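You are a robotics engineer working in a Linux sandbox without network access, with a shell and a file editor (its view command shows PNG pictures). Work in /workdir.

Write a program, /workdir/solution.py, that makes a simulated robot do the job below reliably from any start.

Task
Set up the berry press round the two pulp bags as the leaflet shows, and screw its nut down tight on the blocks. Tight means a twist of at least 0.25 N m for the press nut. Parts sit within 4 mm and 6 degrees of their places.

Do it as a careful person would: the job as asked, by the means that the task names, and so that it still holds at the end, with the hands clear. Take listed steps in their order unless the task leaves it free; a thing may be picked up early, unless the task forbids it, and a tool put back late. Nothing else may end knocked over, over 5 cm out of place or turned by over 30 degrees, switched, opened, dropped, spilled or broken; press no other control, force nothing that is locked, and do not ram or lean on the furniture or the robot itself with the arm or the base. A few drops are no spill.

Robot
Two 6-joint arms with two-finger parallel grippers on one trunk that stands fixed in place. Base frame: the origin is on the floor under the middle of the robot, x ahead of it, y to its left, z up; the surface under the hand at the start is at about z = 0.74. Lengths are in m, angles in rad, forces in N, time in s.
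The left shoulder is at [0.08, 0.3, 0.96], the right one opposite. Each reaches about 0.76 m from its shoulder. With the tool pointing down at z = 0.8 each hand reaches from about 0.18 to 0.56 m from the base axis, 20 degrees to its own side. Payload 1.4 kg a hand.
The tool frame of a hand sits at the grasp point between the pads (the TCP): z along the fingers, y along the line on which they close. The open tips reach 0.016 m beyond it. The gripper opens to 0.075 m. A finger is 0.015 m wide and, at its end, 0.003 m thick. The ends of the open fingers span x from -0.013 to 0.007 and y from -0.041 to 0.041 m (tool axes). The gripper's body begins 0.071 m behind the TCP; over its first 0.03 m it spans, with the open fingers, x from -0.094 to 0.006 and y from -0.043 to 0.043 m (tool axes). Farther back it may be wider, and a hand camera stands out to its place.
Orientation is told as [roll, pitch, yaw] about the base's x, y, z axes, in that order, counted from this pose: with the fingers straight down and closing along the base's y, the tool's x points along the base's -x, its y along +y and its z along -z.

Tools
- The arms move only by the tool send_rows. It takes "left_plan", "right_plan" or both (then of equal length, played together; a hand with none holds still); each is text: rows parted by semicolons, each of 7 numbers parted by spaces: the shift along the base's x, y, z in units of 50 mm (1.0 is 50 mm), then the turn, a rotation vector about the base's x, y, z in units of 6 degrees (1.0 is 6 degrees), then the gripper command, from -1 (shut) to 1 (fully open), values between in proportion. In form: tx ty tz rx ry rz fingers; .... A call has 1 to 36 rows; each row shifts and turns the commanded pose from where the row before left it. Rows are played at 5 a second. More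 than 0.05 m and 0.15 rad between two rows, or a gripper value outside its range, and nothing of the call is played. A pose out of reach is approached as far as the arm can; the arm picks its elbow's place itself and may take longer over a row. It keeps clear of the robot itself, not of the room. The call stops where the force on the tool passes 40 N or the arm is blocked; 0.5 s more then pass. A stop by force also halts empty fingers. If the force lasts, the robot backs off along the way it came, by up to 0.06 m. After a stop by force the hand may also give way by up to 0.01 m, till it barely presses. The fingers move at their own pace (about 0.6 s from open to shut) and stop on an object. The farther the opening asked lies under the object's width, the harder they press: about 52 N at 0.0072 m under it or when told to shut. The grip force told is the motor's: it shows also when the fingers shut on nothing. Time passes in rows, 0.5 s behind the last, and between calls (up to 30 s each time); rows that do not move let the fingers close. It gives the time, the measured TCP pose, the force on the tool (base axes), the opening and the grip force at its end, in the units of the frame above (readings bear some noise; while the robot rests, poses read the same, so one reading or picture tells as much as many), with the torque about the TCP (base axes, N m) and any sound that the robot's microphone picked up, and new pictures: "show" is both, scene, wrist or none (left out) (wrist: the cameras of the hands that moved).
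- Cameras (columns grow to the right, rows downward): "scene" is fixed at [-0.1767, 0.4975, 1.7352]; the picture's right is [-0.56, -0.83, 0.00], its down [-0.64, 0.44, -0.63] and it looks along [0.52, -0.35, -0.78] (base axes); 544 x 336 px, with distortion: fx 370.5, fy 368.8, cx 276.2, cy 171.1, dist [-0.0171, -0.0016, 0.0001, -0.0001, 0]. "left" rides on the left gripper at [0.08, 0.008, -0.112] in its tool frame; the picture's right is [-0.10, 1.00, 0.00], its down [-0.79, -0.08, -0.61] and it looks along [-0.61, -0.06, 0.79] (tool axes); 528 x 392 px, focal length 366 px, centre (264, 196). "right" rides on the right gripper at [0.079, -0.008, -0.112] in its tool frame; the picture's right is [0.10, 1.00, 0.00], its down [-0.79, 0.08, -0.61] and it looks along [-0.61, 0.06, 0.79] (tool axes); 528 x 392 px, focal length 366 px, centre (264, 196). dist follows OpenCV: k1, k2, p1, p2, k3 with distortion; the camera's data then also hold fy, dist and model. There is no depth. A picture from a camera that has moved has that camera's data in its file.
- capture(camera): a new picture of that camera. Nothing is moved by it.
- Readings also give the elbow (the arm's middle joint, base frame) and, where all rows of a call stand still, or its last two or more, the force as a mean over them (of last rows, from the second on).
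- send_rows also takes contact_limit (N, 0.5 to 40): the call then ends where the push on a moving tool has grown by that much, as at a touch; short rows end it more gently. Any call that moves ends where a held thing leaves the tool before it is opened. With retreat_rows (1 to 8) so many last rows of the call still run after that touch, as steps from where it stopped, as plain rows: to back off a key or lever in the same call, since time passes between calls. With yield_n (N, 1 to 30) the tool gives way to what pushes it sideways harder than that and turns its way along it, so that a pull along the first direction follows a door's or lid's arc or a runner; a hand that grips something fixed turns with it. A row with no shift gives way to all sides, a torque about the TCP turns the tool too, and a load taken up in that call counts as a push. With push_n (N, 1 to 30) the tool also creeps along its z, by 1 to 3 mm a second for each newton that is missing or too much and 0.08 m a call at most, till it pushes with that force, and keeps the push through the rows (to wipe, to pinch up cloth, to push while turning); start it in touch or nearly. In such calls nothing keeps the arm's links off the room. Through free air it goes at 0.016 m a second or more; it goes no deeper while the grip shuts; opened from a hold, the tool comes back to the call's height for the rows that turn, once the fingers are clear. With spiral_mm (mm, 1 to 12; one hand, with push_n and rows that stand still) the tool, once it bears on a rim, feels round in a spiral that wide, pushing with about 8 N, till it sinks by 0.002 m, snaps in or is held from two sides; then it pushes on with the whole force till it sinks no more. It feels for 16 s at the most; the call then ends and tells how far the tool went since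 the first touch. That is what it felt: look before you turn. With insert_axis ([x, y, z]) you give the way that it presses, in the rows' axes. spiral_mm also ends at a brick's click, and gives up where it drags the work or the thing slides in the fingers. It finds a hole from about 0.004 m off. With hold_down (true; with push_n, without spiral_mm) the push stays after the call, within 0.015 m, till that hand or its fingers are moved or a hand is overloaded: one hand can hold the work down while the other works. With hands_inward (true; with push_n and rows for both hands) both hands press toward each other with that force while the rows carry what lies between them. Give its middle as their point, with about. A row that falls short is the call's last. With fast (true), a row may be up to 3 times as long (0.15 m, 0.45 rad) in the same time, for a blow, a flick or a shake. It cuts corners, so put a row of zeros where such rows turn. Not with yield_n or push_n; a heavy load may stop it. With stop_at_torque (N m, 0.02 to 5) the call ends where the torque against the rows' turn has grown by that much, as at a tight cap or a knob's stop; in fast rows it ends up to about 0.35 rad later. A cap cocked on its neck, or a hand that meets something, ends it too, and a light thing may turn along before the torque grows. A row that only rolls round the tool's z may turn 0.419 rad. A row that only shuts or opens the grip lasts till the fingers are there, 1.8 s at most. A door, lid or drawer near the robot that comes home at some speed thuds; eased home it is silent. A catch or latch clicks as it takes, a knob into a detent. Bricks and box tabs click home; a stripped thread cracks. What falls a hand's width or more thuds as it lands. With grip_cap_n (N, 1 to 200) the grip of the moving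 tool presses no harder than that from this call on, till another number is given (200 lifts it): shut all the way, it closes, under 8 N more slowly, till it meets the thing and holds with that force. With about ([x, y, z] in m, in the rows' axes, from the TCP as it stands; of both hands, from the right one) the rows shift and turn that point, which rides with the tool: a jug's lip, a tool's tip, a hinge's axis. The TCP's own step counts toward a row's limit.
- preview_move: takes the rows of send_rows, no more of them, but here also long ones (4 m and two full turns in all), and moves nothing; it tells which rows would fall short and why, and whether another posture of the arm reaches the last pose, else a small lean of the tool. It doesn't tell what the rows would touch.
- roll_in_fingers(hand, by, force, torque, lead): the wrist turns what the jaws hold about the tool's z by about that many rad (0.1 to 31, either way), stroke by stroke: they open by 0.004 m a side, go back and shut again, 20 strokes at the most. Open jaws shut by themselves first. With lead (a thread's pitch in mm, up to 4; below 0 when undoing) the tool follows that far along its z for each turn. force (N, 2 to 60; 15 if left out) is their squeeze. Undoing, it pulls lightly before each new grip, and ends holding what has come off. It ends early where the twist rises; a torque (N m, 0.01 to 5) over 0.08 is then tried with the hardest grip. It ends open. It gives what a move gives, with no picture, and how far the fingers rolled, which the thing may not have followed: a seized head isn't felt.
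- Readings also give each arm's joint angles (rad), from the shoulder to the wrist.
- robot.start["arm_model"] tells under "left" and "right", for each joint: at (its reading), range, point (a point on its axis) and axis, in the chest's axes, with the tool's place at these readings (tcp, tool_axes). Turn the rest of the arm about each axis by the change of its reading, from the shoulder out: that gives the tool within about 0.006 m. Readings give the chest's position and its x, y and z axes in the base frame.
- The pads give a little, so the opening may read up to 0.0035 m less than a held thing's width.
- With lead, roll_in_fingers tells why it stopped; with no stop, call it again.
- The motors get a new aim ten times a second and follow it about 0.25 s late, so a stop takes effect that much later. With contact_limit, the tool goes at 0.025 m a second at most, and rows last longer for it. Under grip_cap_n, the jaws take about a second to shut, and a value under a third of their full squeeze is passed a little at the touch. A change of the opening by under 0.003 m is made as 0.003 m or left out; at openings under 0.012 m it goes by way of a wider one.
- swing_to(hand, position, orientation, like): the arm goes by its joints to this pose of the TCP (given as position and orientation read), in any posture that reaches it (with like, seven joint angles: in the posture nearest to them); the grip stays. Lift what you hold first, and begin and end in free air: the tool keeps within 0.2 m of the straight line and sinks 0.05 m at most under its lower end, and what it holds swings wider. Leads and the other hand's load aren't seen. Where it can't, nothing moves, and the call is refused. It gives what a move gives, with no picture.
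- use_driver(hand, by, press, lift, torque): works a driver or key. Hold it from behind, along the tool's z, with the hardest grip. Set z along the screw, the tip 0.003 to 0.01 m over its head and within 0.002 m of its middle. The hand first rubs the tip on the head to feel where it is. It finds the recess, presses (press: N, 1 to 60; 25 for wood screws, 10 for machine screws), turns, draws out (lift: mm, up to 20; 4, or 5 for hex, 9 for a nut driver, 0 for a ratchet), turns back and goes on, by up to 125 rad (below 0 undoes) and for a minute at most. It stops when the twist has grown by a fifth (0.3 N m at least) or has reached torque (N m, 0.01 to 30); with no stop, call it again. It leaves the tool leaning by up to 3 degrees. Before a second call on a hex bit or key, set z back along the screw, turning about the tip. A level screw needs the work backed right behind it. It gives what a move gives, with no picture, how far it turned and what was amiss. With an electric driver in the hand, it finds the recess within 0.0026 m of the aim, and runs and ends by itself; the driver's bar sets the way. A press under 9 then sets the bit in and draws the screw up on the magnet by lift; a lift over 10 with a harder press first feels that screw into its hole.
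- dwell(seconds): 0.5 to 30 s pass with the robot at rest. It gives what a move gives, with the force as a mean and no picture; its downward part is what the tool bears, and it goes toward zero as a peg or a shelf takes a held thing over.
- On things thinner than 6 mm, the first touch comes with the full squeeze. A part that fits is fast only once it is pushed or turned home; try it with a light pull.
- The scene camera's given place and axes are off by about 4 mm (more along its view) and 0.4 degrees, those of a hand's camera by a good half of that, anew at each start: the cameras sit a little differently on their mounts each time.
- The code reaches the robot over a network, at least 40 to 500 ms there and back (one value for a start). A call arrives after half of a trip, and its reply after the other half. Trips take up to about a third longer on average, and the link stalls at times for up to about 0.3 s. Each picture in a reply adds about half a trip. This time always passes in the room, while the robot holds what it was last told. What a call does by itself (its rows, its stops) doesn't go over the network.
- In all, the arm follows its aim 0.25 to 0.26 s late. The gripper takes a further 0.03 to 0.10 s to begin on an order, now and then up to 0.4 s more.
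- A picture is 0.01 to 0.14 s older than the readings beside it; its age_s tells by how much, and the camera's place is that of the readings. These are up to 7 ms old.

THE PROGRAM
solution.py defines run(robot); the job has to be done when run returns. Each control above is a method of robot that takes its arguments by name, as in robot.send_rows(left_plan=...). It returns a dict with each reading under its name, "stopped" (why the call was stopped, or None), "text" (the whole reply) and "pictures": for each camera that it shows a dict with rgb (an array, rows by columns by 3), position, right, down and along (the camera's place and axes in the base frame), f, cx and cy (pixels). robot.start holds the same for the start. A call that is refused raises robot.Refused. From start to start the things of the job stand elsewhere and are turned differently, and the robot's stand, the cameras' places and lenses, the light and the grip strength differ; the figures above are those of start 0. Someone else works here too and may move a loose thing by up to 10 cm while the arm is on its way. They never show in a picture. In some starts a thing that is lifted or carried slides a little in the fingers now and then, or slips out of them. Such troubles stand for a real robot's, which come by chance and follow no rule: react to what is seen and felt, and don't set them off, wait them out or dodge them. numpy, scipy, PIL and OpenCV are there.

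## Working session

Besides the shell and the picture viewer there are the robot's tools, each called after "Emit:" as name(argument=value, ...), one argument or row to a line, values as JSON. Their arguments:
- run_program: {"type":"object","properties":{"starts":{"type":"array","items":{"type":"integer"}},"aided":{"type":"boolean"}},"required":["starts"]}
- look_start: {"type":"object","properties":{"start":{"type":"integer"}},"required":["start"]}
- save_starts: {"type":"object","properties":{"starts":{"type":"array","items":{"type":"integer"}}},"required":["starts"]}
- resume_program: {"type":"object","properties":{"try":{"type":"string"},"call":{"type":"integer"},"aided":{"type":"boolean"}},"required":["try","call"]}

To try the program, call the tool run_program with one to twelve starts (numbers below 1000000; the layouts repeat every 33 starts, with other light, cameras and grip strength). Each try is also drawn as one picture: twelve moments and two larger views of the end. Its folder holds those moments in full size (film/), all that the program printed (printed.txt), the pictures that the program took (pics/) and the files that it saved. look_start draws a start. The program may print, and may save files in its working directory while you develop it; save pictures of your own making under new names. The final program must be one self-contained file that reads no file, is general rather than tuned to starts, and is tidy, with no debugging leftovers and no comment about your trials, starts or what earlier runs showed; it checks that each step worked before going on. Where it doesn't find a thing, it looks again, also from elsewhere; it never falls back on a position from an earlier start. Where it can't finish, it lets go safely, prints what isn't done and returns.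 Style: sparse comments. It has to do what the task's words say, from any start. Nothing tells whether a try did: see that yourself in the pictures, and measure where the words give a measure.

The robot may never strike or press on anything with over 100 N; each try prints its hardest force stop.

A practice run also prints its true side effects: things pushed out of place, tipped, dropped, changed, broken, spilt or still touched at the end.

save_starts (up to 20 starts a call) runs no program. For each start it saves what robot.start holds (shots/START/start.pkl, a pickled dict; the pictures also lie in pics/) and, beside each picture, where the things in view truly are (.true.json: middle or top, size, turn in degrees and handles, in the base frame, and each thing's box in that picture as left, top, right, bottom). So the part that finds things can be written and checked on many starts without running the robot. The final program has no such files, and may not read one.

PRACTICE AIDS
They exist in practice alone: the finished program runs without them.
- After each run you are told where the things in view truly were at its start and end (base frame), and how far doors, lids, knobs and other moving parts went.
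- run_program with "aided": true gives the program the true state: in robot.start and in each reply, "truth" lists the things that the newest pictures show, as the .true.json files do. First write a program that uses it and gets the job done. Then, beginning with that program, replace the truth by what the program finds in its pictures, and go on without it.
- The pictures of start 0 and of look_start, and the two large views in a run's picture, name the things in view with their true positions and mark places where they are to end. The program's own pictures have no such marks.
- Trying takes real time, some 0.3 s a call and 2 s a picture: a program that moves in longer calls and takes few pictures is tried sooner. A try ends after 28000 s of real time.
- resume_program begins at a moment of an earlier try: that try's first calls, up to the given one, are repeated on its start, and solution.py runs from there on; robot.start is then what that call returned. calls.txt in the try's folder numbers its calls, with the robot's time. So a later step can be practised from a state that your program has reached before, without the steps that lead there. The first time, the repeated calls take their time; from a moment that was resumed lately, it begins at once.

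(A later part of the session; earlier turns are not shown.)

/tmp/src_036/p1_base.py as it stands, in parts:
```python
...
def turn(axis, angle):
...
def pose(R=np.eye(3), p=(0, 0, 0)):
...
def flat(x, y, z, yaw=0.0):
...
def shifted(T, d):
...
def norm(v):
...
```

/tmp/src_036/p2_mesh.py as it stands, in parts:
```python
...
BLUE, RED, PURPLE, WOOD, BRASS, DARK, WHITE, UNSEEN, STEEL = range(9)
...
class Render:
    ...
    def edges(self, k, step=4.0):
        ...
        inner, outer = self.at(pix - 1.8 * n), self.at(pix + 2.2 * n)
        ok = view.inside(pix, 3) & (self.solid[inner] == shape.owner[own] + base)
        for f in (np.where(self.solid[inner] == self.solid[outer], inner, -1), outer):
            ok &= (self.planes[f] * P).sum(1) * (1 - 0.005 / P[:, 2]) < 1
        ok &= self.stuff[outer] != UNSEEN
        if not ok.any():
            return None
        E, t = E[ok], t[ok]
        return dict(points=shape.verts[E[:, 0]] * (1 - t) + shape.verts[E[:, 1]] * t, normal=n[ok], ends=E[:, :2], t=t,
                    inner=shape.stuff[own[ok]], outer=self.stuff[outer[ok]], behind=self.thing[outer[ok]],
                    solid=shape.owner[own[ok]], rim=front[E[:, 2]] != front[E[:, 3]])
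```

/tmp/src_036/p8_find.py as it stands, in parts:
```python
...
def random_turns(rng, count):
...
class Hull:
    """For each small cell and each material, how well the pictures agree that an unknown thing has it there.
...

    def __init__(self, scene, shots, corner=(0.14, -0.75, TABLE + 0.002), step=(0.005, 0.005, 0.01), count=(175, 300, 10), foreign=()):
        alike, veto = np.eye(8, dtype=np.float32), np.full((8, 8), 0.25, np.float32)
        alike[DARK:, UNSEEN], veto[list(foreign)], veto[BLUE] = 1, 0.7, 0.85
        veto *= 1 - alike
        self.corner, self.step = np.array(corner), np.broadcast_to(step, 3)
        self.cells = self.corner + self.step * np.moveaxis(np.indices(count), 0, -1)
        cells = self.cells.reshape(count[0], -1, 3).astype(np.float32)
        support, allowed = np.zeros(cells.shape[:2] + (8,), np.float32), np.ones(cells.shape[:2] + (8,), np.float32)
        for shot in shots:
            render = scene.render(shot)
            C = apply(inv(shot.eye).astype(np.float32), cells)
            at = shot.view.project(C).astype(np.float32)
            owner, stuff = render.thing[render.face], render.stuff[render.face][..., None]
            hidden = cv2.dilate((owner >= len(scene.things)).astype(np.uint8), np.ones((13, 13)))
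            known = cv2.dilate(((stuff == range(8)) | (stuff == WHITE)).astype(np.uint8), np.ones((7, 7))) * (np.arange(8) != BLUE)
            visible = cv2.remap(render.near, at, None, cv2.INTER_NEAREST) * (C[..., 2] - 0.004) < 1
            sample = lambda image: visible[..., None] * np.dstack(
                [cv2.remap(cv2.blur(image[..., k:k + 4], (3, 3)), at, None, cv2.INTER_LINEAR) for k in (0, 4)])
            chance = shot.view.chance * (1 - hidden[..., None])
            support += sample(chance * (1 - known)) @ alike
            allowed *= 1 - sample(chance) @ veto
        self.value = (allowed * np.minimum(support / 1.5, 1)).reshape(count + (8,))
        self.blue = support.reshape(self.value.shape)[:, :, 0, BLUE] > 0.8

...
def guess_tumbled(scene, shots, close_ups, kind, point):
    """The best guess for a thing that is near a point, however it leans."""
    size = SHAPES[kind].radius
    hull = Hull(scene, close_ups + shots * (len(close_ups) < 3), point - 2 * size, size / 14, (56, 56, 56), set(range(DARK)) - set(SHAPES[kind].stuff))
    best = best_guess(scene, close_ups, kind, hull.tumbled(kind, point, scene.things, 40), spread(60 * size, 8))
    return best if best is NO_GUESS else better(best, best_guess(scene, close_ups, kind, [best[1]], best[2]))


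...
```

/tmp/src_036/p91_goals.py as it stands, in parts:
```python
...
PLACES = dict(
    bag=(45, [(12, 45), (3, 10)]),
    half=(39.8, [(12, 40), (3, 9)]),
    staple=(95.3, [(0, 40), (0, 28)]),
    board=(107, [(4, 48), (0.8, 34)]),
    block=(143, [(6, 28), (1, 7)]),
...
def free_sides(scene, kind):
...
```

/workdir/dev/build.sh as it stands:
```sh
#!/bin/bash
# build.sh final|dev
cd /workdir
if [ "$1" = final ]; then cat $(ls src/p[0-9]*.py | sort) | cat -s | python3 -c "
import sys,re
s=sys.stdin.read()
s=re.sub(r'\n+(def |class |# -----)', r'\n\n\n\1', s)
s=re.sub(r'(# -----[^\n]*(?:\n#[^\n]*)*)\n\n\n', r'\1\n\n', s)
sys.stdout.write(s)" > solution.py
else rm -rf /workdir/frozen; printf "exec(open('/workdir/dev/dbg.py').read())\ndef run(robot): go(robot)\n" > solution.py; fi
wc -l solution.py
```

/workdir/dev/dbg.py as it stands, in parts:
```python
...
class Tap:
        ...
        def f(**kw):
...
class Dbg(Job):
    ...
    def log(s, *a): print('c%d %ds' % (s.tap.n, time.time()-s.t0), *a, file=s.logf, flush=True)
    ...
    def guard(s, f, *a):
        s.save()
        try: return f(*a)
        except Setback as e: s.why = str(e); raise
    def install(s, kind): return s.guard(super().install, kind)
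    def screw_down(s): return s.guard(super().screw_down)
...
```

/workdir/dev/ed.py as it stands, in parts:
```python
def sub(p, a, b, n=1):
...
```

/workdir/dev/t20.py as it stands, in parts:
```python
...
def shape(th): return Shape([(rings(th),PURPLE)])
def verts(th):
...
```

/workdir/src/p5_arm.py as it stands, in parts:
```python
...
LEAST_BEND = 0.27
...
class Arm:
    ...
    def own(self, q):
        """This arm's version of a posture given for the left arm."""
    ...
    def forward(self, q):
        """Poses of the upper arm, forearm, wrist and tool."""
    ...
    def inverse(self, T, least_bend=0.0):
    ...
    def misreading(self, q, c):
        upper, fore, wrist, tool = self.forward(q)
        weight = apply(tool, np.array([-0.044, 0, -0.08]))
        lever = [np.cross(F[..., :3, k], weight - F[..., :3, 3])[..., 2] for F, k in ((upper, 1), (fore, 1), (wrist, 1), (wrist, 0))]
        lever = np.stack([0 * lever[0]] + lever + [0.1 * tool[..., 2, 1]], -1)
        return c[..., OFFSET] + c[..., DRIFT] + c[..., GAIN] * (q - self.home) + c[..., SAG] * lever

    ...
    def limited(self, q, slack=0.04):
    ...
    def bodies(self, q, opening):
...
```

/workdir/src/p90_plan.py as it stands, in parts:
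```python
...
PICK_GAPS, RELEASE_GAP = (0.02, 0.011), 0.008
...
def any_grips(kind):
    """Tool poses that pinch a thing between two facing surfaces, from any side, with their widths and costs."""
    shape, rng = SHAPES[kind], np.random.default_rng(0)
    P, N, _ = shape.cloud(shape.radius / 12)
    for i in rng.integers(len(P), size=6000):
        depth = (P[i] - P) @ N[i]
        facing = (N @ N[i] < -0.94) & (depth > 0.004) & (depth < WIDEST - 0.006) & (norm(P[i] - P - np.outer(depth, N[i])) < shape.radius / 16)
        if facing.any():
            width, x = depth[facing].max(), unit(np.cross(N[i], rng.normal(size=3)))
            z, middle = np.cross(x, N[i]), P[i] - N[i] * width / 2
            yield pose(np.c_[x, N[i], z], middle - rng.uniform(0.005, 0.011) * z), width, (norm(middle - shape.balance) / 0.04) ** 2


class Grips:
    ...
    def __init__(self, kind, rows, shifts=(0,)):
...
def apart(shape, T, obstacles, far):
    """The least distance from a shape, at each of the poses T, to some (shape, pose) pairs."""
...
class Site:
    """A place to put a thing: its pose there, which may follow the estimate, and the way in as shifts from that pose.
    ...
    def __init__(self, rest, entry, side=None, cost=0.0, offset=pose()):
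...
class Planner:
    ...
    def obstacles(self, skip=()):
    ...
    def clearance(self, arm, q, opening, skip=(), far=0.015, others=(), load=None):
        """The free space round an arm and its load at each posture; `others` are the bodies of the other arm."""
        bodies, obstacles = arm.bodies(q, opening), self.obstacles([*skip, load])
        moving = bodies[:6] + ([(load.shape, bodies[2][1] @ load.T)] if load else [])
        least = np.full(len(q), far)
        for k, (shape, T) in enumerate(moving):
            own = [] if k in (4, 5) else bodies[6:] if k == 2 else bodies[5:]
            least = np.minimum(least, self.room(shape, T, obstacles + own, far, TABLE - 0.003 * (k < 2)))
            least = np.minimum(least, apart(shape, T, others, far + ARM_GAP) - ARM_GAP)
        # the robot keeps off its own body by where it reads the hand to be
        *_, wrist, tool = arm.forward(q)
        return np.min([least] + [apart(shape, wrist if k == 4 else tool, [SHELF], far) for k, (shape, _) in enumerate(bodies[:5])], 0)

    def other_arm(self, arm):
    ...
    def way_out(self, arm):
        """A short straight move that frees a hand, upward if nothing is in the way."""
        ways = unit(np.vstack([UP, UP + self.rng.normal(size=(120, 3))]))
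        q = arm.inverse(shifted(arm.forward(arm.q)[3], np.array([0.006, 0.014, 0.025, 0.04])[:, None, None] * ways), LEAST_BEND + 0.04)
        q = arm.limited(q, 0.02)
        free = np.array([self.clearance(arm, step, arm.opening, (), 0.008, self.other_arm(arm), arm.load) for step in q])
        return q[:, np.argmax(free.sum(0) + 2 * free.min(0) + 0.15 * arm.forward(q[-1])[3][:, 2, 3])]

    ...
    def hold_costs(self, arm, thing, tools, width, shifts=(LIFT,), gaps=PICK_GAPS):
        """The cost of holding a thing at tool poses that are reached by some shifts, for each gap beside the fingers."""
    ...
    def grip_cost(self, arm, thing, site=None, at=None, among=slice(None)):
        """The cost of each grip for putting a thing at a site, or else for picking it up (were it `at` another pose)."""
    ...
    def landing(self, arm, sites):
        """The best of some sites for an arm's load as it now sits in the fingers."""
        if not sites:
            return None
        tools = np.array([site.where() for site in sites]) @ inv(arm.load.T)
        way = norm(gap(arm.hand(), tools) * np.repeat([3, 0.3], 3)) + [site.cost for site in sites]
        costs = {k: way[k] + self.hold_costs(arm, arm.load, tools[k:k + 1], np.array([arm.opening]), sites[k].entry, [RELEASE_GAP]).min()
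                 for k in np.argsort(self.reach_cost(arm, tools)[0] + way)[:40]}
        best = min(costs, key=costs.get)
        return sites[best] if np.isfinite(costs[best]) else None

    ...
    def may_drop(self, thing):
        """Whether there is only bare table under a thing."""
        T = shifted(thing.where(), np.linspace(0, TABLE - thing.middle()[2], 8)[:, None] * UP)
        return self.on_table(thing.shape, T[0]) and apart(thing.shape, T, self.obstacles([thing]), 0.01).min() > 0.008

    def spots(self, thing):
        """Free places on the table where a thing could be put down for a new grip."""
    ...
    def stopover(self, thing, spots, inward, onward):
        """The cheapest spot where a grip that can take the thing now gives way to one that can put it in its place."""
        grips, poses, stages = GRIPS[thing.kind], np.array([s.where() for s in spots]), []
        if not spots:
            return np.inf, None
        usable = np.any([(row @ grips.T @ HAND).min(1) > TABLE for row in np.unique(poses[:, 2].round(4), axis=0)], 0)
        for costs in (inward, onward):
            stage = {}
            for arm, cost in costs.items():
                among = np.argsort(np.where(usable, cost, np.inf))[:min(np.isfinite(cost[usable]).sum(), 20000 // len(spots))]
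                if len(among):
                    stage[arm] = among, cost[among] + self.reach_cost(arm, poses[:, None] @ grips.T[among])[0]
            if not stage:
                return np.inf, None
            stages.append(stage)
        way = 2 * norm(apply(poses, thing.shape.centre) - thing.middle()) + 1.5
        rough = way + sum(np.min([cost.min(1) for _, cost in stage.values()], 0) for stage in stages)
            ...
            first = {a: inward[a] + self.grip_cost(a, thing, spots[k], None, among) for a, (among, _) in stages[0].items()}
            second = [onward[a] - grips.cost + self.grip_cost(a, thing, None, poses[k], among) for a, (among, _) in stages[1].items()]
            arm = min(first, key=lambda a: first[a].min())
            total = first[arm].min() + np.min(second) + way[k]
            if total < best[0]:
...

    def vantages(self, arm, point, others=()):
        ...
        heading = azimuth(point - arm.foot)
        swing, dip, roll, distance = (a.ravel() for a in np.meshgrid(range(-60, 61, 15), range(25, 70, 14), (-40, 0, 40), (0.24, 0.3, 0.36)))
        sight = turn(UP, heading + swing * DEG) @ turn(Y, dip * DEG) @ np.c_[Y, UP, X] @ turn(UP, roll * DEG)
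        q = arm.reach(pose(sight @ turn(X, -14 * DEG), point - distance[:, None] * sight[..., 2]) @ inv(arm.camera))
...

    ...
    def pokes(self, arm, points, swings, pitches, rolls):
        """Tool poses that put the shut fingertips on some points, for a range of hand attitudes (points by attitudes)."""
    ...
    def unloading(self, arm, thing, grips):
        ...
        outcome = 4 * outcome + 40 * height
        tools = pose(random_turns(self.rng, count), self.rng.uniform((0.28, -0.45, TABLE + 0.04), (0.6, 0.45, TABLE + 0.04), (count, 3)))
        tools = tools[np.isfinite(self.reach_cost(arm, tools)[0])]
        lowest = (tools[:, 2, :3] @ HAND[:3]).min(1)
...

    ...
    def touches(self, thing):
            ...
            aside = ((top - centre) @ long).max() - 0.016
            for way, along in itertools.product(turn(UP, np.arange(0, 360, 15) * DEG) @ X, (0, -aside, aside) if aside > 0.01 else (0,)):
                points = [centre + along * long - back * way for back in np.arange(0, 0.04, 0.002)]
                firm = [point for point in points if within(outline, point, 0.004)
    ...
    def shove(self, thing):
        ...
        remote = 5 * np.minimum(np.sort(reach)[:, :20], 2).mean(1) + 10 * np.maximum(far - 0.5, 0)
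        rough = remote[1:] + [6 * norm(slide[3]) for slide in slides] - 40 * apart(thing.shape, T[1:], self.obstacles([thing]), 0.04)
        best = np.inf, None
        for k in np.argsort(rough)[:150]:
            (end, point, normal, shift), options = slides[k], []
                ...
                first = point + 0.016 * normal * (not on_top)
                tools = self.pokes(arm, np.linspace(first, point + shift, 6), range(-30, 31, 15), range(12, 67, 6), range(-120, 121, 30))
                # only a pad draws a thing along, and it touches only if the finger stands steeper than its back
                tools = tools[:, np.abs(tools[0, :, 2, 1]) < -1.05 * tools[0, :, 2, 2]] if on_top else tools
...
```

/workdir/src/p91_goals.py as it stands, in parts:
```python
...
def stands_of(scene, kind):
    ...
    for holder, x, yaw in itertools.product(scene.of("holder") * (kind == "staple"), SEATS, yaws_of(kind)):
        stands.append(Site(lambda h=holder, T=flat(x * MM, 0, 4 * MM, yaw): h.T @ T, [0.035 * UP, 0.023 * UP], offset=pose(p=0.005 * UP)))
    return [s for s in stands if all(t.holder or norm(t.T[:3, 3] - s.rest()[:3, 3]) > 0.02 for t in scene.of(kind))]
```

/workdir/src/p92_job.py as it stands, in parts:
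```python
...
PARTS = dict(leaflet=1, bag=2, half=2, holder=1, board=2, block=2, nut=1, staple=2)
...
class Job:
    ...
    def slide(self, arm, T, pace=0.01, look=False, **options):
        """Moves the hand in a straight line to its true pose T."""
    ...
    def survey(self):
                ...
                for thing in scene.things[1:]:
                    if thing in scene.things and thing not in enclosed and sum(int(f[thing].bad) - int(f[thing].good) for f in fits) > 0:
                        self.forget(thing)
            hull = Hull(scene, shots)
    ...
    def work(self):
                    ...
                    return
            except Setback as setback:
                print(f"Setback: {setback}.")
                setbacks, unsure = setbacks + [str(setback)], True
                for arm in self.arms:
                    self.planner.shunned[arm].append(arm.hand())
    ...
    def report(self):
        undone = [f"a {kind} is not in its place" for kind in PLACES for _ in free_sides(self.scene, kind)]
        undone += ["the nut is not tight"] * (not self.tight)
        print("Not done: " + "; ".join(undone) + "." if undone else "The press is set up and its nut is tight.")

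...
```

```bash
cd /workdir && cp -r src /tmp/src_pre_tidy && python3 - <<'E'
exec(open('dev/ed.py').read())
sub('src/p2_mesh.py','''        return dict(points=shape.verts[E[:, 0]] * (1 - t) + shape.verts[E[:, 1]] * t, normal=n[ok], ends=E[:, :2], t=t,
                    inner=shape.stuff[own[ok]], outer=self.stuff[outer[ok]], behind=self.thing[outer[ok]],
                    solid=shape.owner[own[ok]], rim=front[E[:, 2]] != front[E[:, 3]])
''','''        return dict(points=shape.verts[E[:, 0]] * (1 - t) + shape.verts[E[:, 1]] * t, normal=n[ok],
                    inner=shape.stuff[own[ok]], outer=self.stuff[outer[ok]])
''')
sub('src/p5_arm.py','''        lever = [np.cross(F[..., :3, k], weight - F[..., :3, 3])[..., 2] for F, k in ((upper, 1), (fore, 1), (wrist, 1), (wrist, 0))]
''','''        axes = (upper, 1), (fore, 1), (wrist, 1), (wrist, 0)
        lever = [np.cross(F[..., :3, k], weight - F[..., :3, 3])[..., 2] for F, k in axes]
''')
sub('src/p8_find.py','''    def __init__(self, scene, shots, corner=(0.14, -0.75, TABLE + 0.002), step=(0.005, 0.005, 0.01), count=(175, 300, 10), foreign=()):
''','''    def __init__(self, scene, shots, corner=(0.14, -0.75, TABLE + 0.002), step=(0.005, 0.005, 0.01),
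                 count=(175, 300, 10), foreign=()):
''')
sub('src/p8_find.py','''    size = SHAPES[kind].radius
    hull = Hull(scene, close_ups + shots * (len(close_ups) < 3), point - 2 * size, size / 14, (56, 56, 56), set(range(DARK)) - set(SHAPES[kind].stuff))
''','''    size, foreign = SHAPES[kind].radius, set(range(DARK)) - set(SHAPES[kind].stuff)
    hull = Hull(scene, close_ups + shots * (len(close_ups) < 3), point - 2 * size, size / 14, (56, 56, 56), foreign)
''')
sub('src/p90_plan.py','''        facing = (N @ N[i] < -0.94) & (depth > 0.004) & (depth < WIDEST - 0.006) & (norm(P[i] - P - np.outer(depth, N[i])) < shape.radius / 16)
''','''        aside = norm(P[i] - P - np.outer(depth, N[i]))
        facing = (N @ N[i] < -0.94) & (depth > 0.004) & (depth < WIDEST - 0.006) & (aside < shape.radius / 16)
''')
sub('src/p90_plan.py','''        return np.min([least] + [apart(shape, wrist if k == 4 else tool, [SHELF], far) for k, (shape, _) in enumerate(bodies[:5])], 0)
''','''        read = [apart(shape, wrist if k == 4 else tool, [SHELF], far) for k, (shape, _) in enumerate(bodies[:5])]
        return np.min([least] + read, 0)
''')
sub('src/p90_plan.py','''        q = arm.inverse(shifted(arm.forward(arm.q)[3], np.array([0.006, 0.014, 0.025, 0.04])[:, None, None] * ways), LEAST_BEND + 0.04)
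        q = arm.limited(q, 0.02)
''','''        tools = shifted(arm.forward(arm.q)[3], np.multiply.outer([0.006, 0.014, 0.025, 0.04], ways))
        q = arm.limited(arm.inverse(tools, LEAST_BEND + 0.04), 0.02)
''')
sub('src/p90_plan.py','''        costs = {k: way[k] + self.hold_costs(arm, arm.load, tools[k:k + 1], np.array([arm.opening]), sites[k].entry, [RELEASE_GAP]).min()
''','''        width = np.array([arm.opening])
        costs = {k: way[k] + self.hold_costs(arm, arm.load, tools[k:k + 1], width, sites[k].entry, [RELEASE_GAP]).min()
''')
sub('src/p90_plan.py','''            second = [onward[a] - grips.cost + self.grip_cost(a, thing, None, poses[k], among) for a, (among, _) in stages[1].items()]
''','''            second = [onward[a] - grips.cost + self.grip_cost(a, thing, None, poses[k], among)
                      for a, (among, _) in stages[1].items()]
''')
sub('src/p90_plan.py','''        swing, dip, roll, distance = (a.ravel() for a in np.meshgrid(range(-60, 61, 15), range(25, 70, 14), (-40, 0, 40), (0.24, 0.3, 0.36)))
''','''        grid = np.meshgrid(range(-60, 61, 15), range(25, 70, 14), (-40, 0, 40), (0.24, 0.3, 0.36))
        swing, dip, roll, distance = (a.ravel() for a in grid)
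''')
sub('src/p90_plan.py','''        tools = pose(random_turns(self.rng, count), self.rng.uniform((0.28, -0.45, TABLE + 0.04), (0.6, 0.45, TABLE + 0.04), (count, 3)))
''','''        area = (0.28, -0.45, TABLE + 0.04), (0.6, 0.45, TABLE + 0.04)
        tools = pose(random_turns(self.rng, count), self.rng.uniform(*area, (count, 3)))
''')
sub('src/p90_plan.py','''            for way, along in itertools.product(turn(UP, np.arange(0, 360, 15) * DEG) @ X, (0, -aside, aside) if aside > 0.01 else (0,)):
''','''            ways = turn(UP, np.arange(0, 360, 15) * DEG) @ X
            for way, along in itertools.product(ways, (0, -aside, aside) if aside > 0.01 else (0,)):
''')
sub('src/p90_plan.py','''        rough = remote[1:] + [6 * norm(slide[3]) for slide in slides] - 40 * apart(thing.shape, T[1:], self.obstacles([thing]), 0.04)
''','''        rough = remote[1:] + [6 * norm(slide[3]) for slide in slides]
        rough -= 40 * apart(thing.shape, T[1:], self.obstacles([thing]), 0.04)
''')
sub('src/p90_plan.py','''                tools = self.pokes(arm, np.linspace(first, point + shift, 6), range(-30, 31, 15), range(12, 67, 6), range(-120, 121, 30))
''','''                points = np.linspace(first, point + shift, 6)
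                tools = self.pokes(arm, points, range(-30, 31, 15), range(12, 67, 6), range(-120, 121, 30))
''')
sub('src/p91_goals.py','''        stands.append(Site(lambda h=holder, T=flat(x * MM, 0, 4 * MM, yaw): h.T @ T, [0.035 * UP, 0.023 * UP], offset=pose(p=0.005 * UP)))
''','''        seat = flat(x * MM, 0, 4 * MM, yaw)
        stands.append(Site(lambda h=holder, T=seat: h.T @ T, [0.035 * UP, 0.023 * UP], offset=pose(p=0.005 * UP)))
''')
sub('src/p92_job.py','''                    if thing in scene.things and thing not in enclosed and sum(int(f[thing].bad) - int(f[thing].good) for f in fits) > 0:
''','''                    doubt = sum(int(f[thing].bad) - int(f[thing].good) for f in fits)
                    if doubt > 0 and thing in scene.things and thing not in enclosed:
''')
sub('src/p92_job.py','''        undone = [f"a {kind} is not in its place" for kind in PLACES for _ in free_sides(self.scene, kind)]
        undone += ["the nut is not tight"] * (not self.tight)
''','''        left = {kind: len(free_sides(self.scene, kind)) for kind in PLACES}
        undone = [f"{kind} not in place ({count} of {PARTS[kind]})" for kind, count in left.items() if count]
        undone += ["nut not tight"] * (not self.tight)
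''')
sub('src/p90_plan.py','''self.obstacles([thing]), 0.01).min() > 0.008

    def spots''','''self.obstacles([thing]), 0.01).min() > 0.008

    def spots''') if False else None
E
sed -n 255,264p src/p90_plan.py; grep -n "edge\[" src/*.py | grep -o 'edge\["[a-z]*"\]' | sort | uniq -c; export OMP_NUM_THREADS=1 OPENBLAS_NUM_THREADS=1; time python3 dev/t4.py 0 2 12 26
```

```text
        (near, right), (back, left) = self.scene.table + [[0.015], [-0.015]]
        P = apply(T, shape.probes[::4])[..., :2]
        return ((P.min(-2) > (near, right)) & (P.max(-2) < (back, left))).all(-1)

    def may_drop(self, thing):
        """Whether there is only bare table under a thing."""
        T = shifted(thing.where(), np.linspace(0, TABLE - thing.middle()[2], 8)[:, None] * UP)
        return self.on_table(thing.shape, T[0]) and apart(thing.shape, T, self.obstacles([thing]), 0.01).min() > 0.008

    def spots(self, thing):
      4 edge["inner"]
      2 edge["normal"]
      1 edge["outer"]
      3 edge["points"]
2 [ 0.59 -0.02] bagR49(3,0) bag~L28(0,0) bagL49(3,1) halL35(1,0) hal~R49(1,0) halR35(1,0) sta+1.4R52(2,2) staR24(1,0) boaL56(1,0) boaR56(1,1) blo~R35(2,1) blo+4.2R63(3,5) bloR35(2,1) nutL49(1,0) 34s
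12 [ 0.49 -0.12] bagL49(3,0) DRAGr(-98,-98,tilt36,turn0,9s) bag~R28(0,0) bagR49(3,1) halR7(0,0) halL35(1,0) sta~R4(1,0) staR28(2,1) staR4(1,0) boaR56(1,1) boa~L0(0,0) boaR56(1,0) bloR21(1,0) bloR7(1,0) nutR21(0,0) 72s
26 [ 0.54 -0.07] bagR42(4,1) PUSHr(89,-32,tilt54,turn-50,59s) bagR49(6,1) halR14(0,0) halL49(2,0) staR44(2,0) staR12(1,0) boaR56(1,0) boa~L0(0,0) boaR56(1,1) blo+3.0R42(1,4) bloR28(1,0) nutR35(1,0) 99s
real	3m27.589s
user	3m26.889s
sys	0m0.488s
```

```bash
cd /workdir && python3 - <<'E'
exec(open('dev/ed.py').read())
sub('src/p92_job.py','''            except Setback as setback:
                print(f"Setback: {setback}.")
                setbacks, unsure''','''            except (Setback, ValueError) as setback:
                print(f"Setback: {setback}.")
                setbacks, unsure''')
sub('src/p92_job.py','''            except Setback as setback:
                print(f"Setback: {setback}.")

    def report''','''            except (Setback, ValueError) as setback:
                print(f"Setback: {setback}.")

    def report''')
sub('dev/dbg.py','''        except Setback as e: s.why = str(e); raise''','''        except Setback as e: s.why = str(e); raise
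        except ValueError as e: s.why = str(e); s.log('TEXT', traceback.format_exc()); raise''')
E
dev/build.sh dev; rm -rf /tmp/src_037; cp -r src /tmp/src_037
```

```text
2 solution.py
```

Emit:
run_program(
  starts=[145,146,147,148,149,150,151,155,156,157,160,167],
)

```text
start 145: the program ran to its end; ended at 1143 s after 371 calls; force stops 0; side effects: none; picture: runs/037_start145/film.png
truly, at the start (base frame, m): pulp bag middle [0.444, -0.133, 0.771], turned 49.0 degrees; basket half middle [0.575, -0.322, 0.787], turned -54.0 degrees; brass staple middle [0.318, -0.164, 0.766], turned -106.0 degrees; half-round board middle [0.348, 0.215, 0.758], turned 61.0 degrees; press block middle [0.409, -0.364, 0.753], turned -87.0 degrees; pulp bag middle [0.522, 0.199, 0.771], turned 83.0 degrees; basket half middle [0.488, 0.393, 0.787], turned 128.0 degrees; brass staple middle [0.336, -0.101, 0.766], turned -106.0 degrees; half-round board middle [0.302, 0.415, 0.758], turned -105.0 degrees; press block middle [0.62, -0.093, 0.753], turned 162.0 degrees; press nut middle [0.337, 0.017, 0.758], turned 76.0 degrees; staple holder middle [0.327, -0.132, 0.754], turned -106.0 degrees; leaflet middle [0.76, 0.3, 0.873], turned -82.0 degrees
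truly, at the end (base frame, m): pulp bag middle [0.49, -0.006, 0.816], turned -90.0 degrees; basket half middle [0.49, -0.01, 0.827], turned -90.0 degrees; brass staple middle [0.406, 0.03, 0.857], turned -91.0 degrees; half-round board middle [0.491, 0.065, 0.865], turned 90.0 degrees; press block middle [0.515, 0.029, 0.896], turned 90.0 degrees; basket half middle [0.49, 0.069, 0.827], turned 90.0 degrees; brass staple middle [0.573, 0.029, 0.857], turned -90.0 degrees; half-round board middle [0.49, -0.007, 0.865], turned -90.0 degrees; press block middle [0.465, 0.03, 0.896], turned -90.0 degrees; press nut middle [0.49, 0.03, 0.927], turned 57.0 degrees; staple holder middle [0.328, -0.131, 0.754], turned -106.0 degrees
The press is set up and its nut is tight.
misfits bag 0.34 bag 0.11 boa 0.30 boa 0.26 blo 0.29 nut 0.06 sta 0.23 sta 0.15 hal 0.07 hal 0.22 blo 0.25 | real 2187s

start 146: the program ran to its end; ended at 1090 s after 338 calls; force stops 0; side effects: none; picture: runs/037_start146/film.png
truly, at the start (base frame, m): pulp bag middle [0.617, -0.07, 0.771], turned 145.0 degrees; basket half middle [0.588, -0.334, 0.787], turned -96.0 degrees; brass staple middle [0.344, -0.184, 0.766], turned -84.0 degrees; half-round board middle [0.333, 0.255, 0.758], turned 65.0 degrees; press block middle [0.507, -0.205, 0.753], turned -10.0 degrees; pulp bag middle [0.517, 0.184, 0.771], turned 75.0 degrees; basket half middle [0.554, 0.376, 0.787], turned 173.0 degrees; brass staple middle [0.337, -0.119, 0.766], turned -84.0 degrees; half-round board middle [0.38, 0.415, 0.758], turned -114.0 degrees; press block middle [0.393, -0.314, 0.753], turned -153.0 degrees; staple holder middle [0.34, -0.152, 0.754], turned -84.0 degrees; leaflet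 middle [0.755, 0.373, 0.873], turned -89.0 degrees
truly, at the end (base frame, m): basket half middle [0.489, -0.01, 0.827], turned -90.0 degrees; brass staple middle [0.406, 0.03, 0.857], turned -91.0 degrees; half-round board middle [0.49, 0.065, 0.865], turned 90.0 degrees; press block middle [0.467, 0.032, 0.896], turned 90.0 degrees; pulp bag middle [0.491, -0.007, 0.816], turned -90.0 degrees; basket half middle [0.49, 0.07, 0.827], turned 90.0 degrees; brass staple middle [0.573, 0.031, 0.857], turned -93.0 degrees; half-round board middle [0.491, -0.006, 0.865], turned -90.0 degrees; press block middle [0.514, 0.03, 0.896], turned -91.0 degrees; press nut middle [0.49, 0.03, 0.927], turned -49.0 degrees; staple holder middle [0.341, -0.151, 0.754], turned -83.0 degrees
The press is set up and its nut is tight.
misfits bag 0.27 bag 0.37 boa 0.29 boa 0.21 blo 0.58 blo 0.29 nut 0.09 sta 0.36 sta 0.28 hal 0.36 hal 0.23 | real 2120s

start 147: the program ran to its end; ended at 1079 s after 373 calls; force stops 0; side effects: none; picture: runs/037_start147/film.png
truly, at the start (base frame, m): pulp bag middle [0.452, -0.242, 0.771], turned -61.0 degrees; basket half middle [0.632, -0.309, 0.787], turned -65.0 degrees; brass staple middle [0.268, -0.183, 0.766], turned -89.0 degrees; half-round board middle [0.378, 0.1, 0.758], turned 90.0 degrees; press block middle [0.368, -0.369, 0.753], turned 60.0 degrees; pulp bag middle [0.477, 0.196, 0.771], turned -104.0 degrees; basket half middle [0.496, 0.357, 0.787], turned 119.0 degrees; brass staple middle [0.266, -0.117, 0.766], turned -89.0 degrees; half-round board middle [0.315, 0.301, 0.758], turned 57.0 degrees; press block middle [0.396, -0.478, 0.753], turned 151.0 degrees; press nut middle [0.346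, -0.093, 0.758], turned 84.0 degrees; staple holder middle [0.267, -0.15, 0.754], turned -89.0 degrees; leaflet middle [0.72, 0.217, 0.873], turned -86.0 degrees
truly, at the end (base frame, m): basket half middle [0.49, -0.109, 0.827], turned -90.0 degrees; brass staple middle [0.574, -0.069, 0.857], turned -89.0 degrees; half-round board middle [0.489, -0.035, 0.865], turned 90.0 degrees; press block middle [0.514, -0.07, 0.896], turned -90.0 degrees; pulp bag middle [0.492, -0.106, 0.816], turned -90.0 degrees; basket half middle [0.49, -0.03, 0.827], turned 90.0 degrees; brass staple middle [0.407, -0.069, 0.857], turned -89.0 degrees; half-round board middle [0.49, -0.105, 0.865], turned -90.0 degrees; press block middle [0.466, -0.07, 0.896], turned -91.0 degrees; press nut middle [0.49, -0.07, 0.927], turned 74.0 degrees; staple holder middle [0.267, -0.149, 0.754], turned -88.0 degrees
The press is set up and its nut is tight.
misfits bag 0.33 bag 0.41 boa 0.33 boa 0.28 blo 0.21 blo 0.18 nut 0.10 sta 0.26 sta 0.22 hal 0.21 hal 0.17 | real 2214s

start 148: the program ran to its end; ended at 1313 s after 391 calls; force stops 0; side effects: none; picture: runs/037_start148/film.png
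truly, at the start (base frame, m): pulp bag middle [0.559, -0.146, 0.771], turned 87.0 degrees; basket half middle [0.587, -0.307, 0.787], turned 125.0 degrees; brass staple middle [0.398, -0.186, 0.766], turned -98.0 degrees; half-round board middle [0.369, 0.211, 0.758], turned 94.0 degrees; press block middle [0.33, -0.184, 0.753], turned 108.0 degrees; pulp bag middle [0.55, 0.168, 0.771], turned 80.0 degrees; basket half middle [0.537, 0.399, 0.787], turned 14.0 degrees; brass staple middle [0.408, -0.121, 0.766], turned -98.0 degrees; half-round board middle [0.347, 0.35, 0.758], turned 72.0 degrees; press block middle [0.328, -0.315, 0.753], turned -127.0 degrees; staple holder middle [0.403, -0.153, 0.754], turned -98.0 degrees; leaflet middle [0.737, 0.32, 0.873], turned -89.0 degrees
truly, at the end (base frame, m): basket half middle [0.49, -0.01, 0.827], turned -90.0 degrees; brass staple middle [0.406, 0.031, 0.857], turned -91.0 degrees; half-round board middle [0.491, 0.067, 0.865], turned 90.0 degrees; press block middle [0.514, 0.029, 0.896], turned 91.0 degrees; pulp bag middle [0.488, -0.005, 0.816], turned -92.0 degrees; basket half middle [0.49, 0.07, 0.827], turned 90.0 degrees; brass staple middle [0.574, 0.03, 0.857], turned -90.0 degrees; half-round board middle [0.49, -0.004, 0.865], turned -90.0 degrees; press block middle [0.467, 0.031, 0.896], turned -91.0 degrees; press nut middle [0.49, 0.03, 0.927], turned -63.0 degrees; staple holder middle [0.403, -0.153, 0.754], turned -98.0 degrees
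Setback: the bag is not where it was.
The press is set up and its nut is tight.
misfits bag 0.57 boa 0.29 boa 0.30 blo 0.33 blo 0.19 nut 0.04 sta 0.21 sta 0.24 bag 0.21 hal 0.18 hal 0.15 | real 2413s

start 149: the program ran to its end; ended at 1139 s after 345 calls; force stops 0; side effects: none; picture: runs/037_start149/film.png
truly, at the start (base frame, m): pulp bag middle [0.46, -0.208, 0.771], turned -77.0 degrees; basket half middle [0.516, -0.441, 0.787], turned 7.0 degrees; brass staple middle [0.327, -0.243, 0.766], turned -89.0 degrees; half-round board middle [0.341, 0.144, 0.758], turned -42.0 degrees; press block middle [0.269, -0.306, 0.753], turned -92.0 degrees; pulp bag middle [0.59, -0.145, 0.771], turned 159.0 degrees; basket half middle [0.426, 0.378, 0.787], turned -121.0 degrees; brass staple middle [0.326, -0.177, 0.766], turned -89.0 degrees; half-round board middle [0.335, 0.256, 0.758], turned 89.0 degrees; press block middle [0.377, -0.409, 0.753], turned 92.0 degrees; press nut middle [0.298, -0.039, 0.758], turned 159.0 degrees; staple holder middle [0.326, -0.21, 0.754], turned -89.0 degrees; leaflet middle [0.72, 0.255, 0.873], turned -72.0 degrees
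truly, at the end (base frame, m): pulp bag middle [0.49, -0.056, 0.816], turned -89.0 degrees; basket half middle [0.489, 0.019, 0.827], turned 90.0 degrees; brass staple middle [0.405, -0.02, 0.857], turned -91.0 degrees; half-round board middle [0.491, -0.056, 0.865], turned -90.0 degrees; press block middle [0.467, -0.019, 0.896], turned -91.0 degrees; pulp bag middle [0.491, 0.016, 0.816], turned 90.0 degrees; basket half middle [0.488, -0.06, 0.827], turned -90.0 degrees; brass staple middle [0.572, -0.022, 0.857], turned -91.0 degrees; half-round board middle [0.491, 0.016, 0.865], turned 90.0 degrees; press block middle [0.515, -0.018, 0.896], turned 91.0 degrees; press nut middle [0.49, -0.02, 0.927], turned 60.0 degrees; staple holder middle [0.327, -0.209, 0.754], turned -90.0 degrees
Setback: the block is not where it was.
The press is set up and its nut is tight.
misfits bag 0.23 bag 0.20 boa 0.22 boa 0.13 blo 0.42 nut 0.14 sta 0.18 sta 0.31 hal 0.44 hal 0.48 blo 0.55 | real 2237s

start 150: the program ran to its end; ended at 1561 s after 438 calls; force stops 0; side effects: none; picture: runs/037_start150/film.png
truly, at the start (base frame, m): pulp bag middle [0.726, -0.092, 0.771], turned -64.0 degrees; basket half middle [0.481, -0.403, 0.787], turned 17.0 degrees; brass staple middle [0.301, -0.26, 0.766], turned -91.0 degrees; half-round board middle [0.373, 0.164, 0.758], turned 81.0 degrees; press block middle [0.372, -0.351, 0.753], turned 76.0 degrees; pulp bag middle [0.561, 0.111, 0.771], turned 37.0 degrees; basket half middle [0.5, 0.38, 0.787], turned 38.0 degrees; brass staple middle [0.303, -0.194, 0.766], turned -91.0 degrees; half-round board middle [0.315, 0.309, 0.758], turned 99.0 degrees; press block middle [0.502, -0.181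, 0.753], turned 63.0 degrees; press nut middle [0.317, -0.037, 0.758], turned -3.0 degrees; staple holder middle [0.302, -0.227, 0.754], turned -91.0 degrees; leaflet middle [0.758, 0.259, 0.873], turned -84.0 degrees
truly, at the end (base frame, m): pulp bag middle [0.49, -0.056, 0.816], turned -90.0 degrees; basket half middle [0.491, -0.06, 0.827], turned -90.0 degrees; brass staple middle [0.409, -0.022, 0.856], turned -88.0 degrees; half-round board middle [0.49, 0.016, 0.865], turned 90.0 degrees; press block middle [0.514, -0.021, 0.896], turned 89.0 degrees; basket half middle [0.492, 0.019, 0.827], turned 90.0 degrees; brass staple middle [0.575, -0.021, 0.856], turned -92.0 degrees; half-round board middle [0.49, -0.057, 0.865], turned -91.0 degrees; press block middle [0.465, -0.019, 0.896], turned 89.0 degrees; press nut middle [0.49, -0.02, 0.927], turned 26.0 degrees; staple holder middle [0.302, -0.227, 0.754], turned -91.0 degrees
Setback: the half slipped from the right hand.
Setback: the half slipped from the right hand.
The press is set up and its nut is tight.
misfits bag 0.21 bag 0.23 boa 0.13 boa 0.16 blo 0.32 blo 0.17 nut 0.04 sta 0.97 sta 0.85 hal 0.44 hal 0.37 | real 2838s

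start 151: the program ran to its end; ended at 1119 s after 245 calls; force stops 0; side effects: press staple1 on the floor; picture: runs/037_start151/film.png
truly, at the start (base frame, m): pulp bag middle [0.543, -0.233, 0.771], turned -17.0 degrees; basket half middle [0.422, -0.439, 0.787], turned -127.0 degrees; brass staple middle [0.359, -0.21, 0.766], turned -70.0 degrees; half-round board middle [0.374, 0.178, 0.758], turned 103.0 degrees; press block middle [0.371, -0.305, 0.753], turned -179.0 degrees; pulp bag middle [0.569, 0.16, 0.771], turned 46.0 degrees; basket half middle [0.582, 0.324, 0.787], turned 113.0 degrees; brass staple middle [0.337, -0.148, 0.766], turned -70.0 degrees; half-round board middle [0.39, 0.353, 0.758], turned -6.0 degrees; press block middle [0.43, -0.104, 0.753], turned 81.0 degrees; press nut middle [0.351, 0.048, 0.758], turned -72.0 degrees; staple holder middle [0.348, -0.179, 0.754], turned -70.0 degrees; leaflet middle [0.821, 0.275, 0.873], turned -82.0 degrees
truly, at the end (base frame, m): pulp bag middle [0.54, -0.056, 0.816], turned -90.0 degrees; basket half middle [0.541, -0.058, 0.827], turned -90.0 degrees; brass staple middle [0.359, -0.21, 0.766], turned -71.0 degrees; half-round board middle [0.374, 0.178, 0.758], turned 103.0 degrees; press block middle [0.371, -0.305, 0.753], turned -179.0 degrees; pulp bag middle [0.542, 0.017, 0.816], turned 91.0 degrees; basket half middle [0.539, 0.019, 0.827], turned 90.0 degrees; half-round board middle [0.39, 0.353, 0.758], turned -6.0 degrees; press block middle [0.43, -0.104, 0.753], turned 81.0 degrees; press nut middle [0.351, 0.048, 0.758], turned -72.0 degrees; staple holder middle [0.348, -0.179, 0.754], turned -71.0 degrees
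Setback: the right arm was stopped.
Setback: the staple slipped from the right hand.
Setback: not found: staple.
Setback: not found: staple.
Setback: not found: staple.
Not done: staple not in place (2 of 2); board not in place (2 of 2); block not in place (2 of 2); nut not in place (1 of 1); nut not tight.
misfits bag 0.37 bag 0.56 hal 0.48 hal 0.19 | real 2070s

start 155: the program ran to its end; ended at 1389 s after 463 calls; force stops 0; side effects: none; picture: runs/037_start155/film.png
truly, at the start (base frame, m): pulp bag middle [0.44, -0.15, 0.771], turned -165.0 degrees; basket half middle [0.617, -0.297, 0.787], turned 105.0 degrees; brass staple middle [0.328, -0.207, 0.766], turned -104.0 degrees; half-round board middle [0.363, 0.21, 0.758], turned 77.0 degrees; press block middle [0.355, -0.428, 0.753], turned 71.0 degrees; pulp bag middle [0.577, 0.22, 0.771], turned 85.0 degrees; basket half middle [0.564, 0.374, 0.787], turned 106.0 degrees; brass staple middle [0.344, -0.143, 0.766], turned -104.0 degrees; half-round board middle [0.398, 0.404, 0.758], turned 161.0 degrees; press block middle [0.463, -0.307, 0.753], turned -76.0 degrees; press nut middle [0.369, 0.083, 0.758], turned 130.0 degrees; staple holder middle [0.336, -0.175, 0.754], turned -104.0 degrees; leaflet middle [0.817, 0.3, 0.873], turned -84.0 degrees
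truly, at the end (base frame, m): pulp bag middle [0.54, -0.008, 0.816], turned -90.0 degrees; basket half middle [0.54, -0.01, 0.827], turned -90.0 degrees; brass staple middle [0.457, 0.03, 0.857], turned -91.0 degrees; half-round board middle [0.54, -0.005, 0.865], turned -90.0 degrees; press block middle [0.516, 0.03, 0.896], turned -90.0 degrees; basket half middle [0.541, 0.07, 0.827], turned 90.0 degrees; brass staple middle [0.624, 0.03, 0.857], turned -90.0 degrees; half-round board middle [0.541, 0.065, 0.865], turned 90.0 degrees; press block middle [0.565, 0.029, 0.896], turned -91.0 degrees; press nut middle [0.54, 0.03, 0.927], turned 118.0 degrees; staple holder middle [0.337, -0.174, 0.754], turned -104.0 degrees
Setback: the bag doesn't go down.
Setback: the left hand is blocked.
The press is set up and its nut is tight.
misfits bag 0.45 bag 0.23 boa 0.30 boa 0.21 blo 0.24 blo 0.42 nut 0.15 sta 0.46 sta 0.37 hal 0.12 hal 0.36 | real 2554s

start 156: the program ran to its end; ended at 1169 s after 380 calls; force stops 0; side effects: none; picture: runs/037_start156/film.png
truly, at the start (base frame, m): pulp bag middle [0.627, -0.189, 0.771], turned 112.0 degrees; basket half middle [0.443, -0.31, 0.787], turned 163.0 degrees; brass staple middle [0.281, -0.187, 0.766], turned -98.0 degrees; half-round board middle [0.32, 0.167, 0.758], turned -44.0 degrees; press block middle [0.268, -0.325, 0.753], turned -86.0 degrees; pulp bag middle [0.48, 0.232, 0.771], turned -67.0 degrees; basket half middle [0.527, 0.382, 0.787], turned 97.0 degrees; brass staple middle [0.29, -0.121, 0.766], turned -98.0 degrees; half-round board middle [0.343, 0.404, 0.758], turned -34.0 degrees; press block middle [0.404, -0.164, 0.753], turned -170.0 degrees; press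 nut middle [0.315, 0.015, 0.758], turned 81.0 degrees; staple holder middle [0.285, -0.154, 0.754], turned -98.0 degrees; leaflet middle [0.769, 0.186, 0.873], turned -85.0 degrees
truly, at the end (base frame, m): basket half middle [0.491, -0.01, 0.827], turned -91.0 degrees; brass staple middle [0.408, 0.031, 0.857], turned -89.0 degrees; half-round board middle [0.49, -0.005, 0.865], turned -90.0 degrees; press block middle [0.514, 0.029, 0.896], turned -91.0 degrees; pulp bag middle [0.489, -0.006, 0.816], turned -90.0 degrees; basket half middle [0.492, 0.07, 0.827], turned 89.0 degrees; brass staple middle [0.575, 0.029, 0.857], turned -91.0 degrees; half-round board middle [0.491, 0.065, 0.865], turned 90.0 degrees; press block middle [0.467, 0.031, 0.896], turned -90.0 degrees; press nut middle [0.49, 0.03, 0.927], turned 27.0 degrees; staple holder middle [0.285, -0.154, 0.754], turned -98.0 degrees
Setback: the half is not where it was.
The press is set up and its nut is tight.
misfits bag 0.26 bag 0.60 boa 0.24 boa 0.27 blo 0.34 blo 0.12 nut 0.06 sta 0.21 sta 0.26 hal 0.48 hal 0.38 | real 2337s

start 157: the program ran to its end; ended at 1274 s after 410 calls; force stops 0; side effects: none; picture: runs/037_start157/film.png
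truly, at the start (base frame, m): pulp bag middle [0.415, -0.197, 0.771], turned -108.0 degrees; basket half middle [0.571, -0.392, 0.787], turned -26.0 degrees; brass staple middle [0.295, -0.247, 0.766], turned -93.0 degrees; half-round board middle [0.314, 0.238, 0.758], turned -165.0 degrees; press block middle [0.286, -0.379, 0.753], turned -77.0 degrees; pulp bag middle [0.615, -0.102, 0.771], turned 93.0 degrees; basket half middle [0.504, 0.299, 0.787], turned 63.0 degrees; brass staple middle [0.299, -0.181, 0.766], turned -93.0 degrees; half-round board middle [0.471, 0.161, 0.758], turned -109.0 degrees; press block middle [0.421, -0.408, 0.753], turned -84.0 degrees; press nut middle [0.328, -0.025, 0.758], turned 28.0 degrees; staple holder middle [0.297, -0.214, 0.754], turned -93.0 degrees; leaflet middle [0.766, 0.276, 0.873], turned -77.0 degrees
truly, at the end (base frame, m): pulp bag middle [0.49, -0.056, 0.816], turned -90.0 degrees; basket half middle [0.491, -0.061, 0.827], turned -90.0 degrees; brass staple middle [0.408, -0.021, 0.857], turned -90.0 degrees; half-round board middle [0.491, 0.016, 0.865], turned 90.0 degrees; press block middle [0.514, -0.02, 0.896], turned 90.0 degrees; basket half middle [0.491, 0.019, 0.827], turned 90.0 degrees; brass staple middle [0.575, -0.021, 0.857], turned -90.0 degrees; half-round board middle [0.488, -0.054, 0.865], turned -90.0 degrees; press block middle [0.467, -0.019, 0.896], turned 89.0 degrees; press nut middle [0.49, -0.02, 0.927], turned 14.0 degrees; staple holder middle [0.297, -0.214, 0.754], turned -93.0 degrees
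Setback: the board is not where it was.
Setback: the right arm was stopped.
Setback: the block slipped from the right hand.
The press is set up and its nut is tight.
misfits bag 0.10 bag 0.55 boa 0.59 blo 0.29 nut 0.05 sta 0.16 sta 0.23 hal 0.41 hal 0.28 boa 0.32 blo 0.13 | real 2480s

start 160: the program ran to its end; ended at 1087 s after 355 calls; force stops 0; side effects: none; picture: runs/037_start160/film.png
truly, at the start (base frame, m): pulp bag middle [0.601, -0.21, 0.771], turned -32.0 degrees; basket half middle [0.385, -0.25, 0.787], turned 21.0 degrees; brass staple middle [0.284, -0.279, 0.766], turned -89.0 degrees; half-round board middle [0.315, 0.155, 0.758], turned 85.0 degrees; press block middle [0.268, -0.454, 0.753], turned -109.0 degrees; pulp bag middle [0.508, 0.124, 0.771], turned 66.0 degrees; basket half middle [0.538, 0.307, 0.787], turned 19.0 degrees; brass staple middle [0.283, -0.213, 0.766], turned -89.0 degrees; half-round board middle [0.341, 0.281, 0.758], turned 14.0 degrees; press block middle [0.519, -0.401, 0.753], turned -17.0 degrees; staple holder middle [0.283, -0.246, 0.754], turned -89.0 degrees; leaflet middle [0.774, 0.146, 0.873], turned -82.0 degrees
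truly, at the end (base frame, m): pulp bag middle [0.491, -0.106, 0.816], turned -90.0 degrees; basket half middle [0.49, -0.11, 0.827], turned -90.0 degrees; brass staple middle [0.407, -0.069, 0.857], turned -90.0 degrees; half-round board middle [0.49, -0.106, 0.865], turned -90.0 degrees; press block middle [0.513, -0.07, 0.896], turned 90.0 degrees; basket half middle [0.49, -0.03, 0.827], turned 90.0 degrees; brass staple middle [0.573, -0.071, 0.857], turned -90.0 degrees; half-round board middle [0.49, -0.034, 0.865], turned 90.0 degrees; press block middle [0.466, -0.07, 0.896], turned 89.0 degrees; press nut middle [0.49, -0.07, 0.927], turned -2.0 degrees; staple holder middle [0.285, -0.246, 0.754], turned -88.0 degrees
Setback: the board is not where it was.
The press is set up and its nut is tight.
misfits bag 0.27 bag 0.13 boa 0.11 blo 0.23 blo 0.33 nut 0.05 sta 0.18 sta 0.18 hal 0.08 hal 0.12 boa 0.09 | real 2152s

start 167: the program ran to its end; ended at 1775 s after 386 calls; force stops 0; side effects: none; picture: runs/037_start167/film.png
truly, at the start (base frame, m): pulp bag middle [0.526, -0.211, 0.771], turned 114.0 degrees; basket half middle [0.72, -0.116, 0.787], turned 87.0 degrees; brass staple middle [0.392, -0.268, 0.766], turned -83.0 degrees; half-round board middle [0.427, 0.126, 0.758], turned 83.0 degrees; press block middle [0.369, -0.387, 0.753], turned -71.0 degrees; pulp bag middle [0.622, 0.169, 0.771], turned 69.0 degrees; basket half middle [0.588, 0.335, 0.787], turned 29.0 degrees; brass staple middle [0.384, -0.203, 0.766], turned -83.0 degrees; half-round board middle [0.428, 0.332, 0.758], turned -47.0 degrees; press block middle [0.5, -0.336, 0.753], turned -115.0 degrees; press nut middle [0.403, 0.001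, 0.758], turned 114.0 degrees; staple holder middle [0.388, -0.236, 0.754], turned -83.0 degrees
truly, at the end (base frame, m): pulp bag middle [0.581, -0.053, 0.816], turned -95.0 degrees; basket half middle [0.577, -0.074, 0.827], turned -101.0 degrees; brass staple middle [0.389, -0.27, 0.766], turned -78.0 degrees; half-round board middle [0.427, 0.126, 0.758], turned 83.0 degrees; press block middle [0.369, -0.387, 0.753], turned -71.0 degrees; pulp bag middle [0.592, 0.015, 0.816], turned 90.0 degrees; basket half middle [0.592, 0.021, 0.827], turned 89.0 degrees; brass staple middle [0.377, -0.206, 0.766], turned -79.0 degrees; half-round board middle [0.428, 0.332, 0.758], turned -47.0 degrees; press block middle [0.5, -0.336, 0.753], turned -115.0 degrees; press nut middle [0.403, 0.001, 0.758], turned 114.0 degrees; staple holder middle [0.382, -0.238, 0.754], turned -79.0 degrees
Setback: the staple can't be put down with this grip.
Setback: the staple can't be put down with this grip.
Setback: the staple can't be put down with this grip.
Setback: the staple can't be put down with this grip.
Setback: the staple can't be put down with this grip.
Setback: the staple can't be put down with this grip.
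Setback: no way to move a bag was found.
Setback: no way to move a bag was found.
Setback: no way to move a bag was found.
Not done: bag not in place (1 of 2); half not in place (1 of 2); staple not in place (2 of 2); board not in place (2 of 2); block not in place (2 of 2); nut not in place (1 of 1); nut not tight.
misfits bag 0.62 hal 0.57 | real 3176s
```

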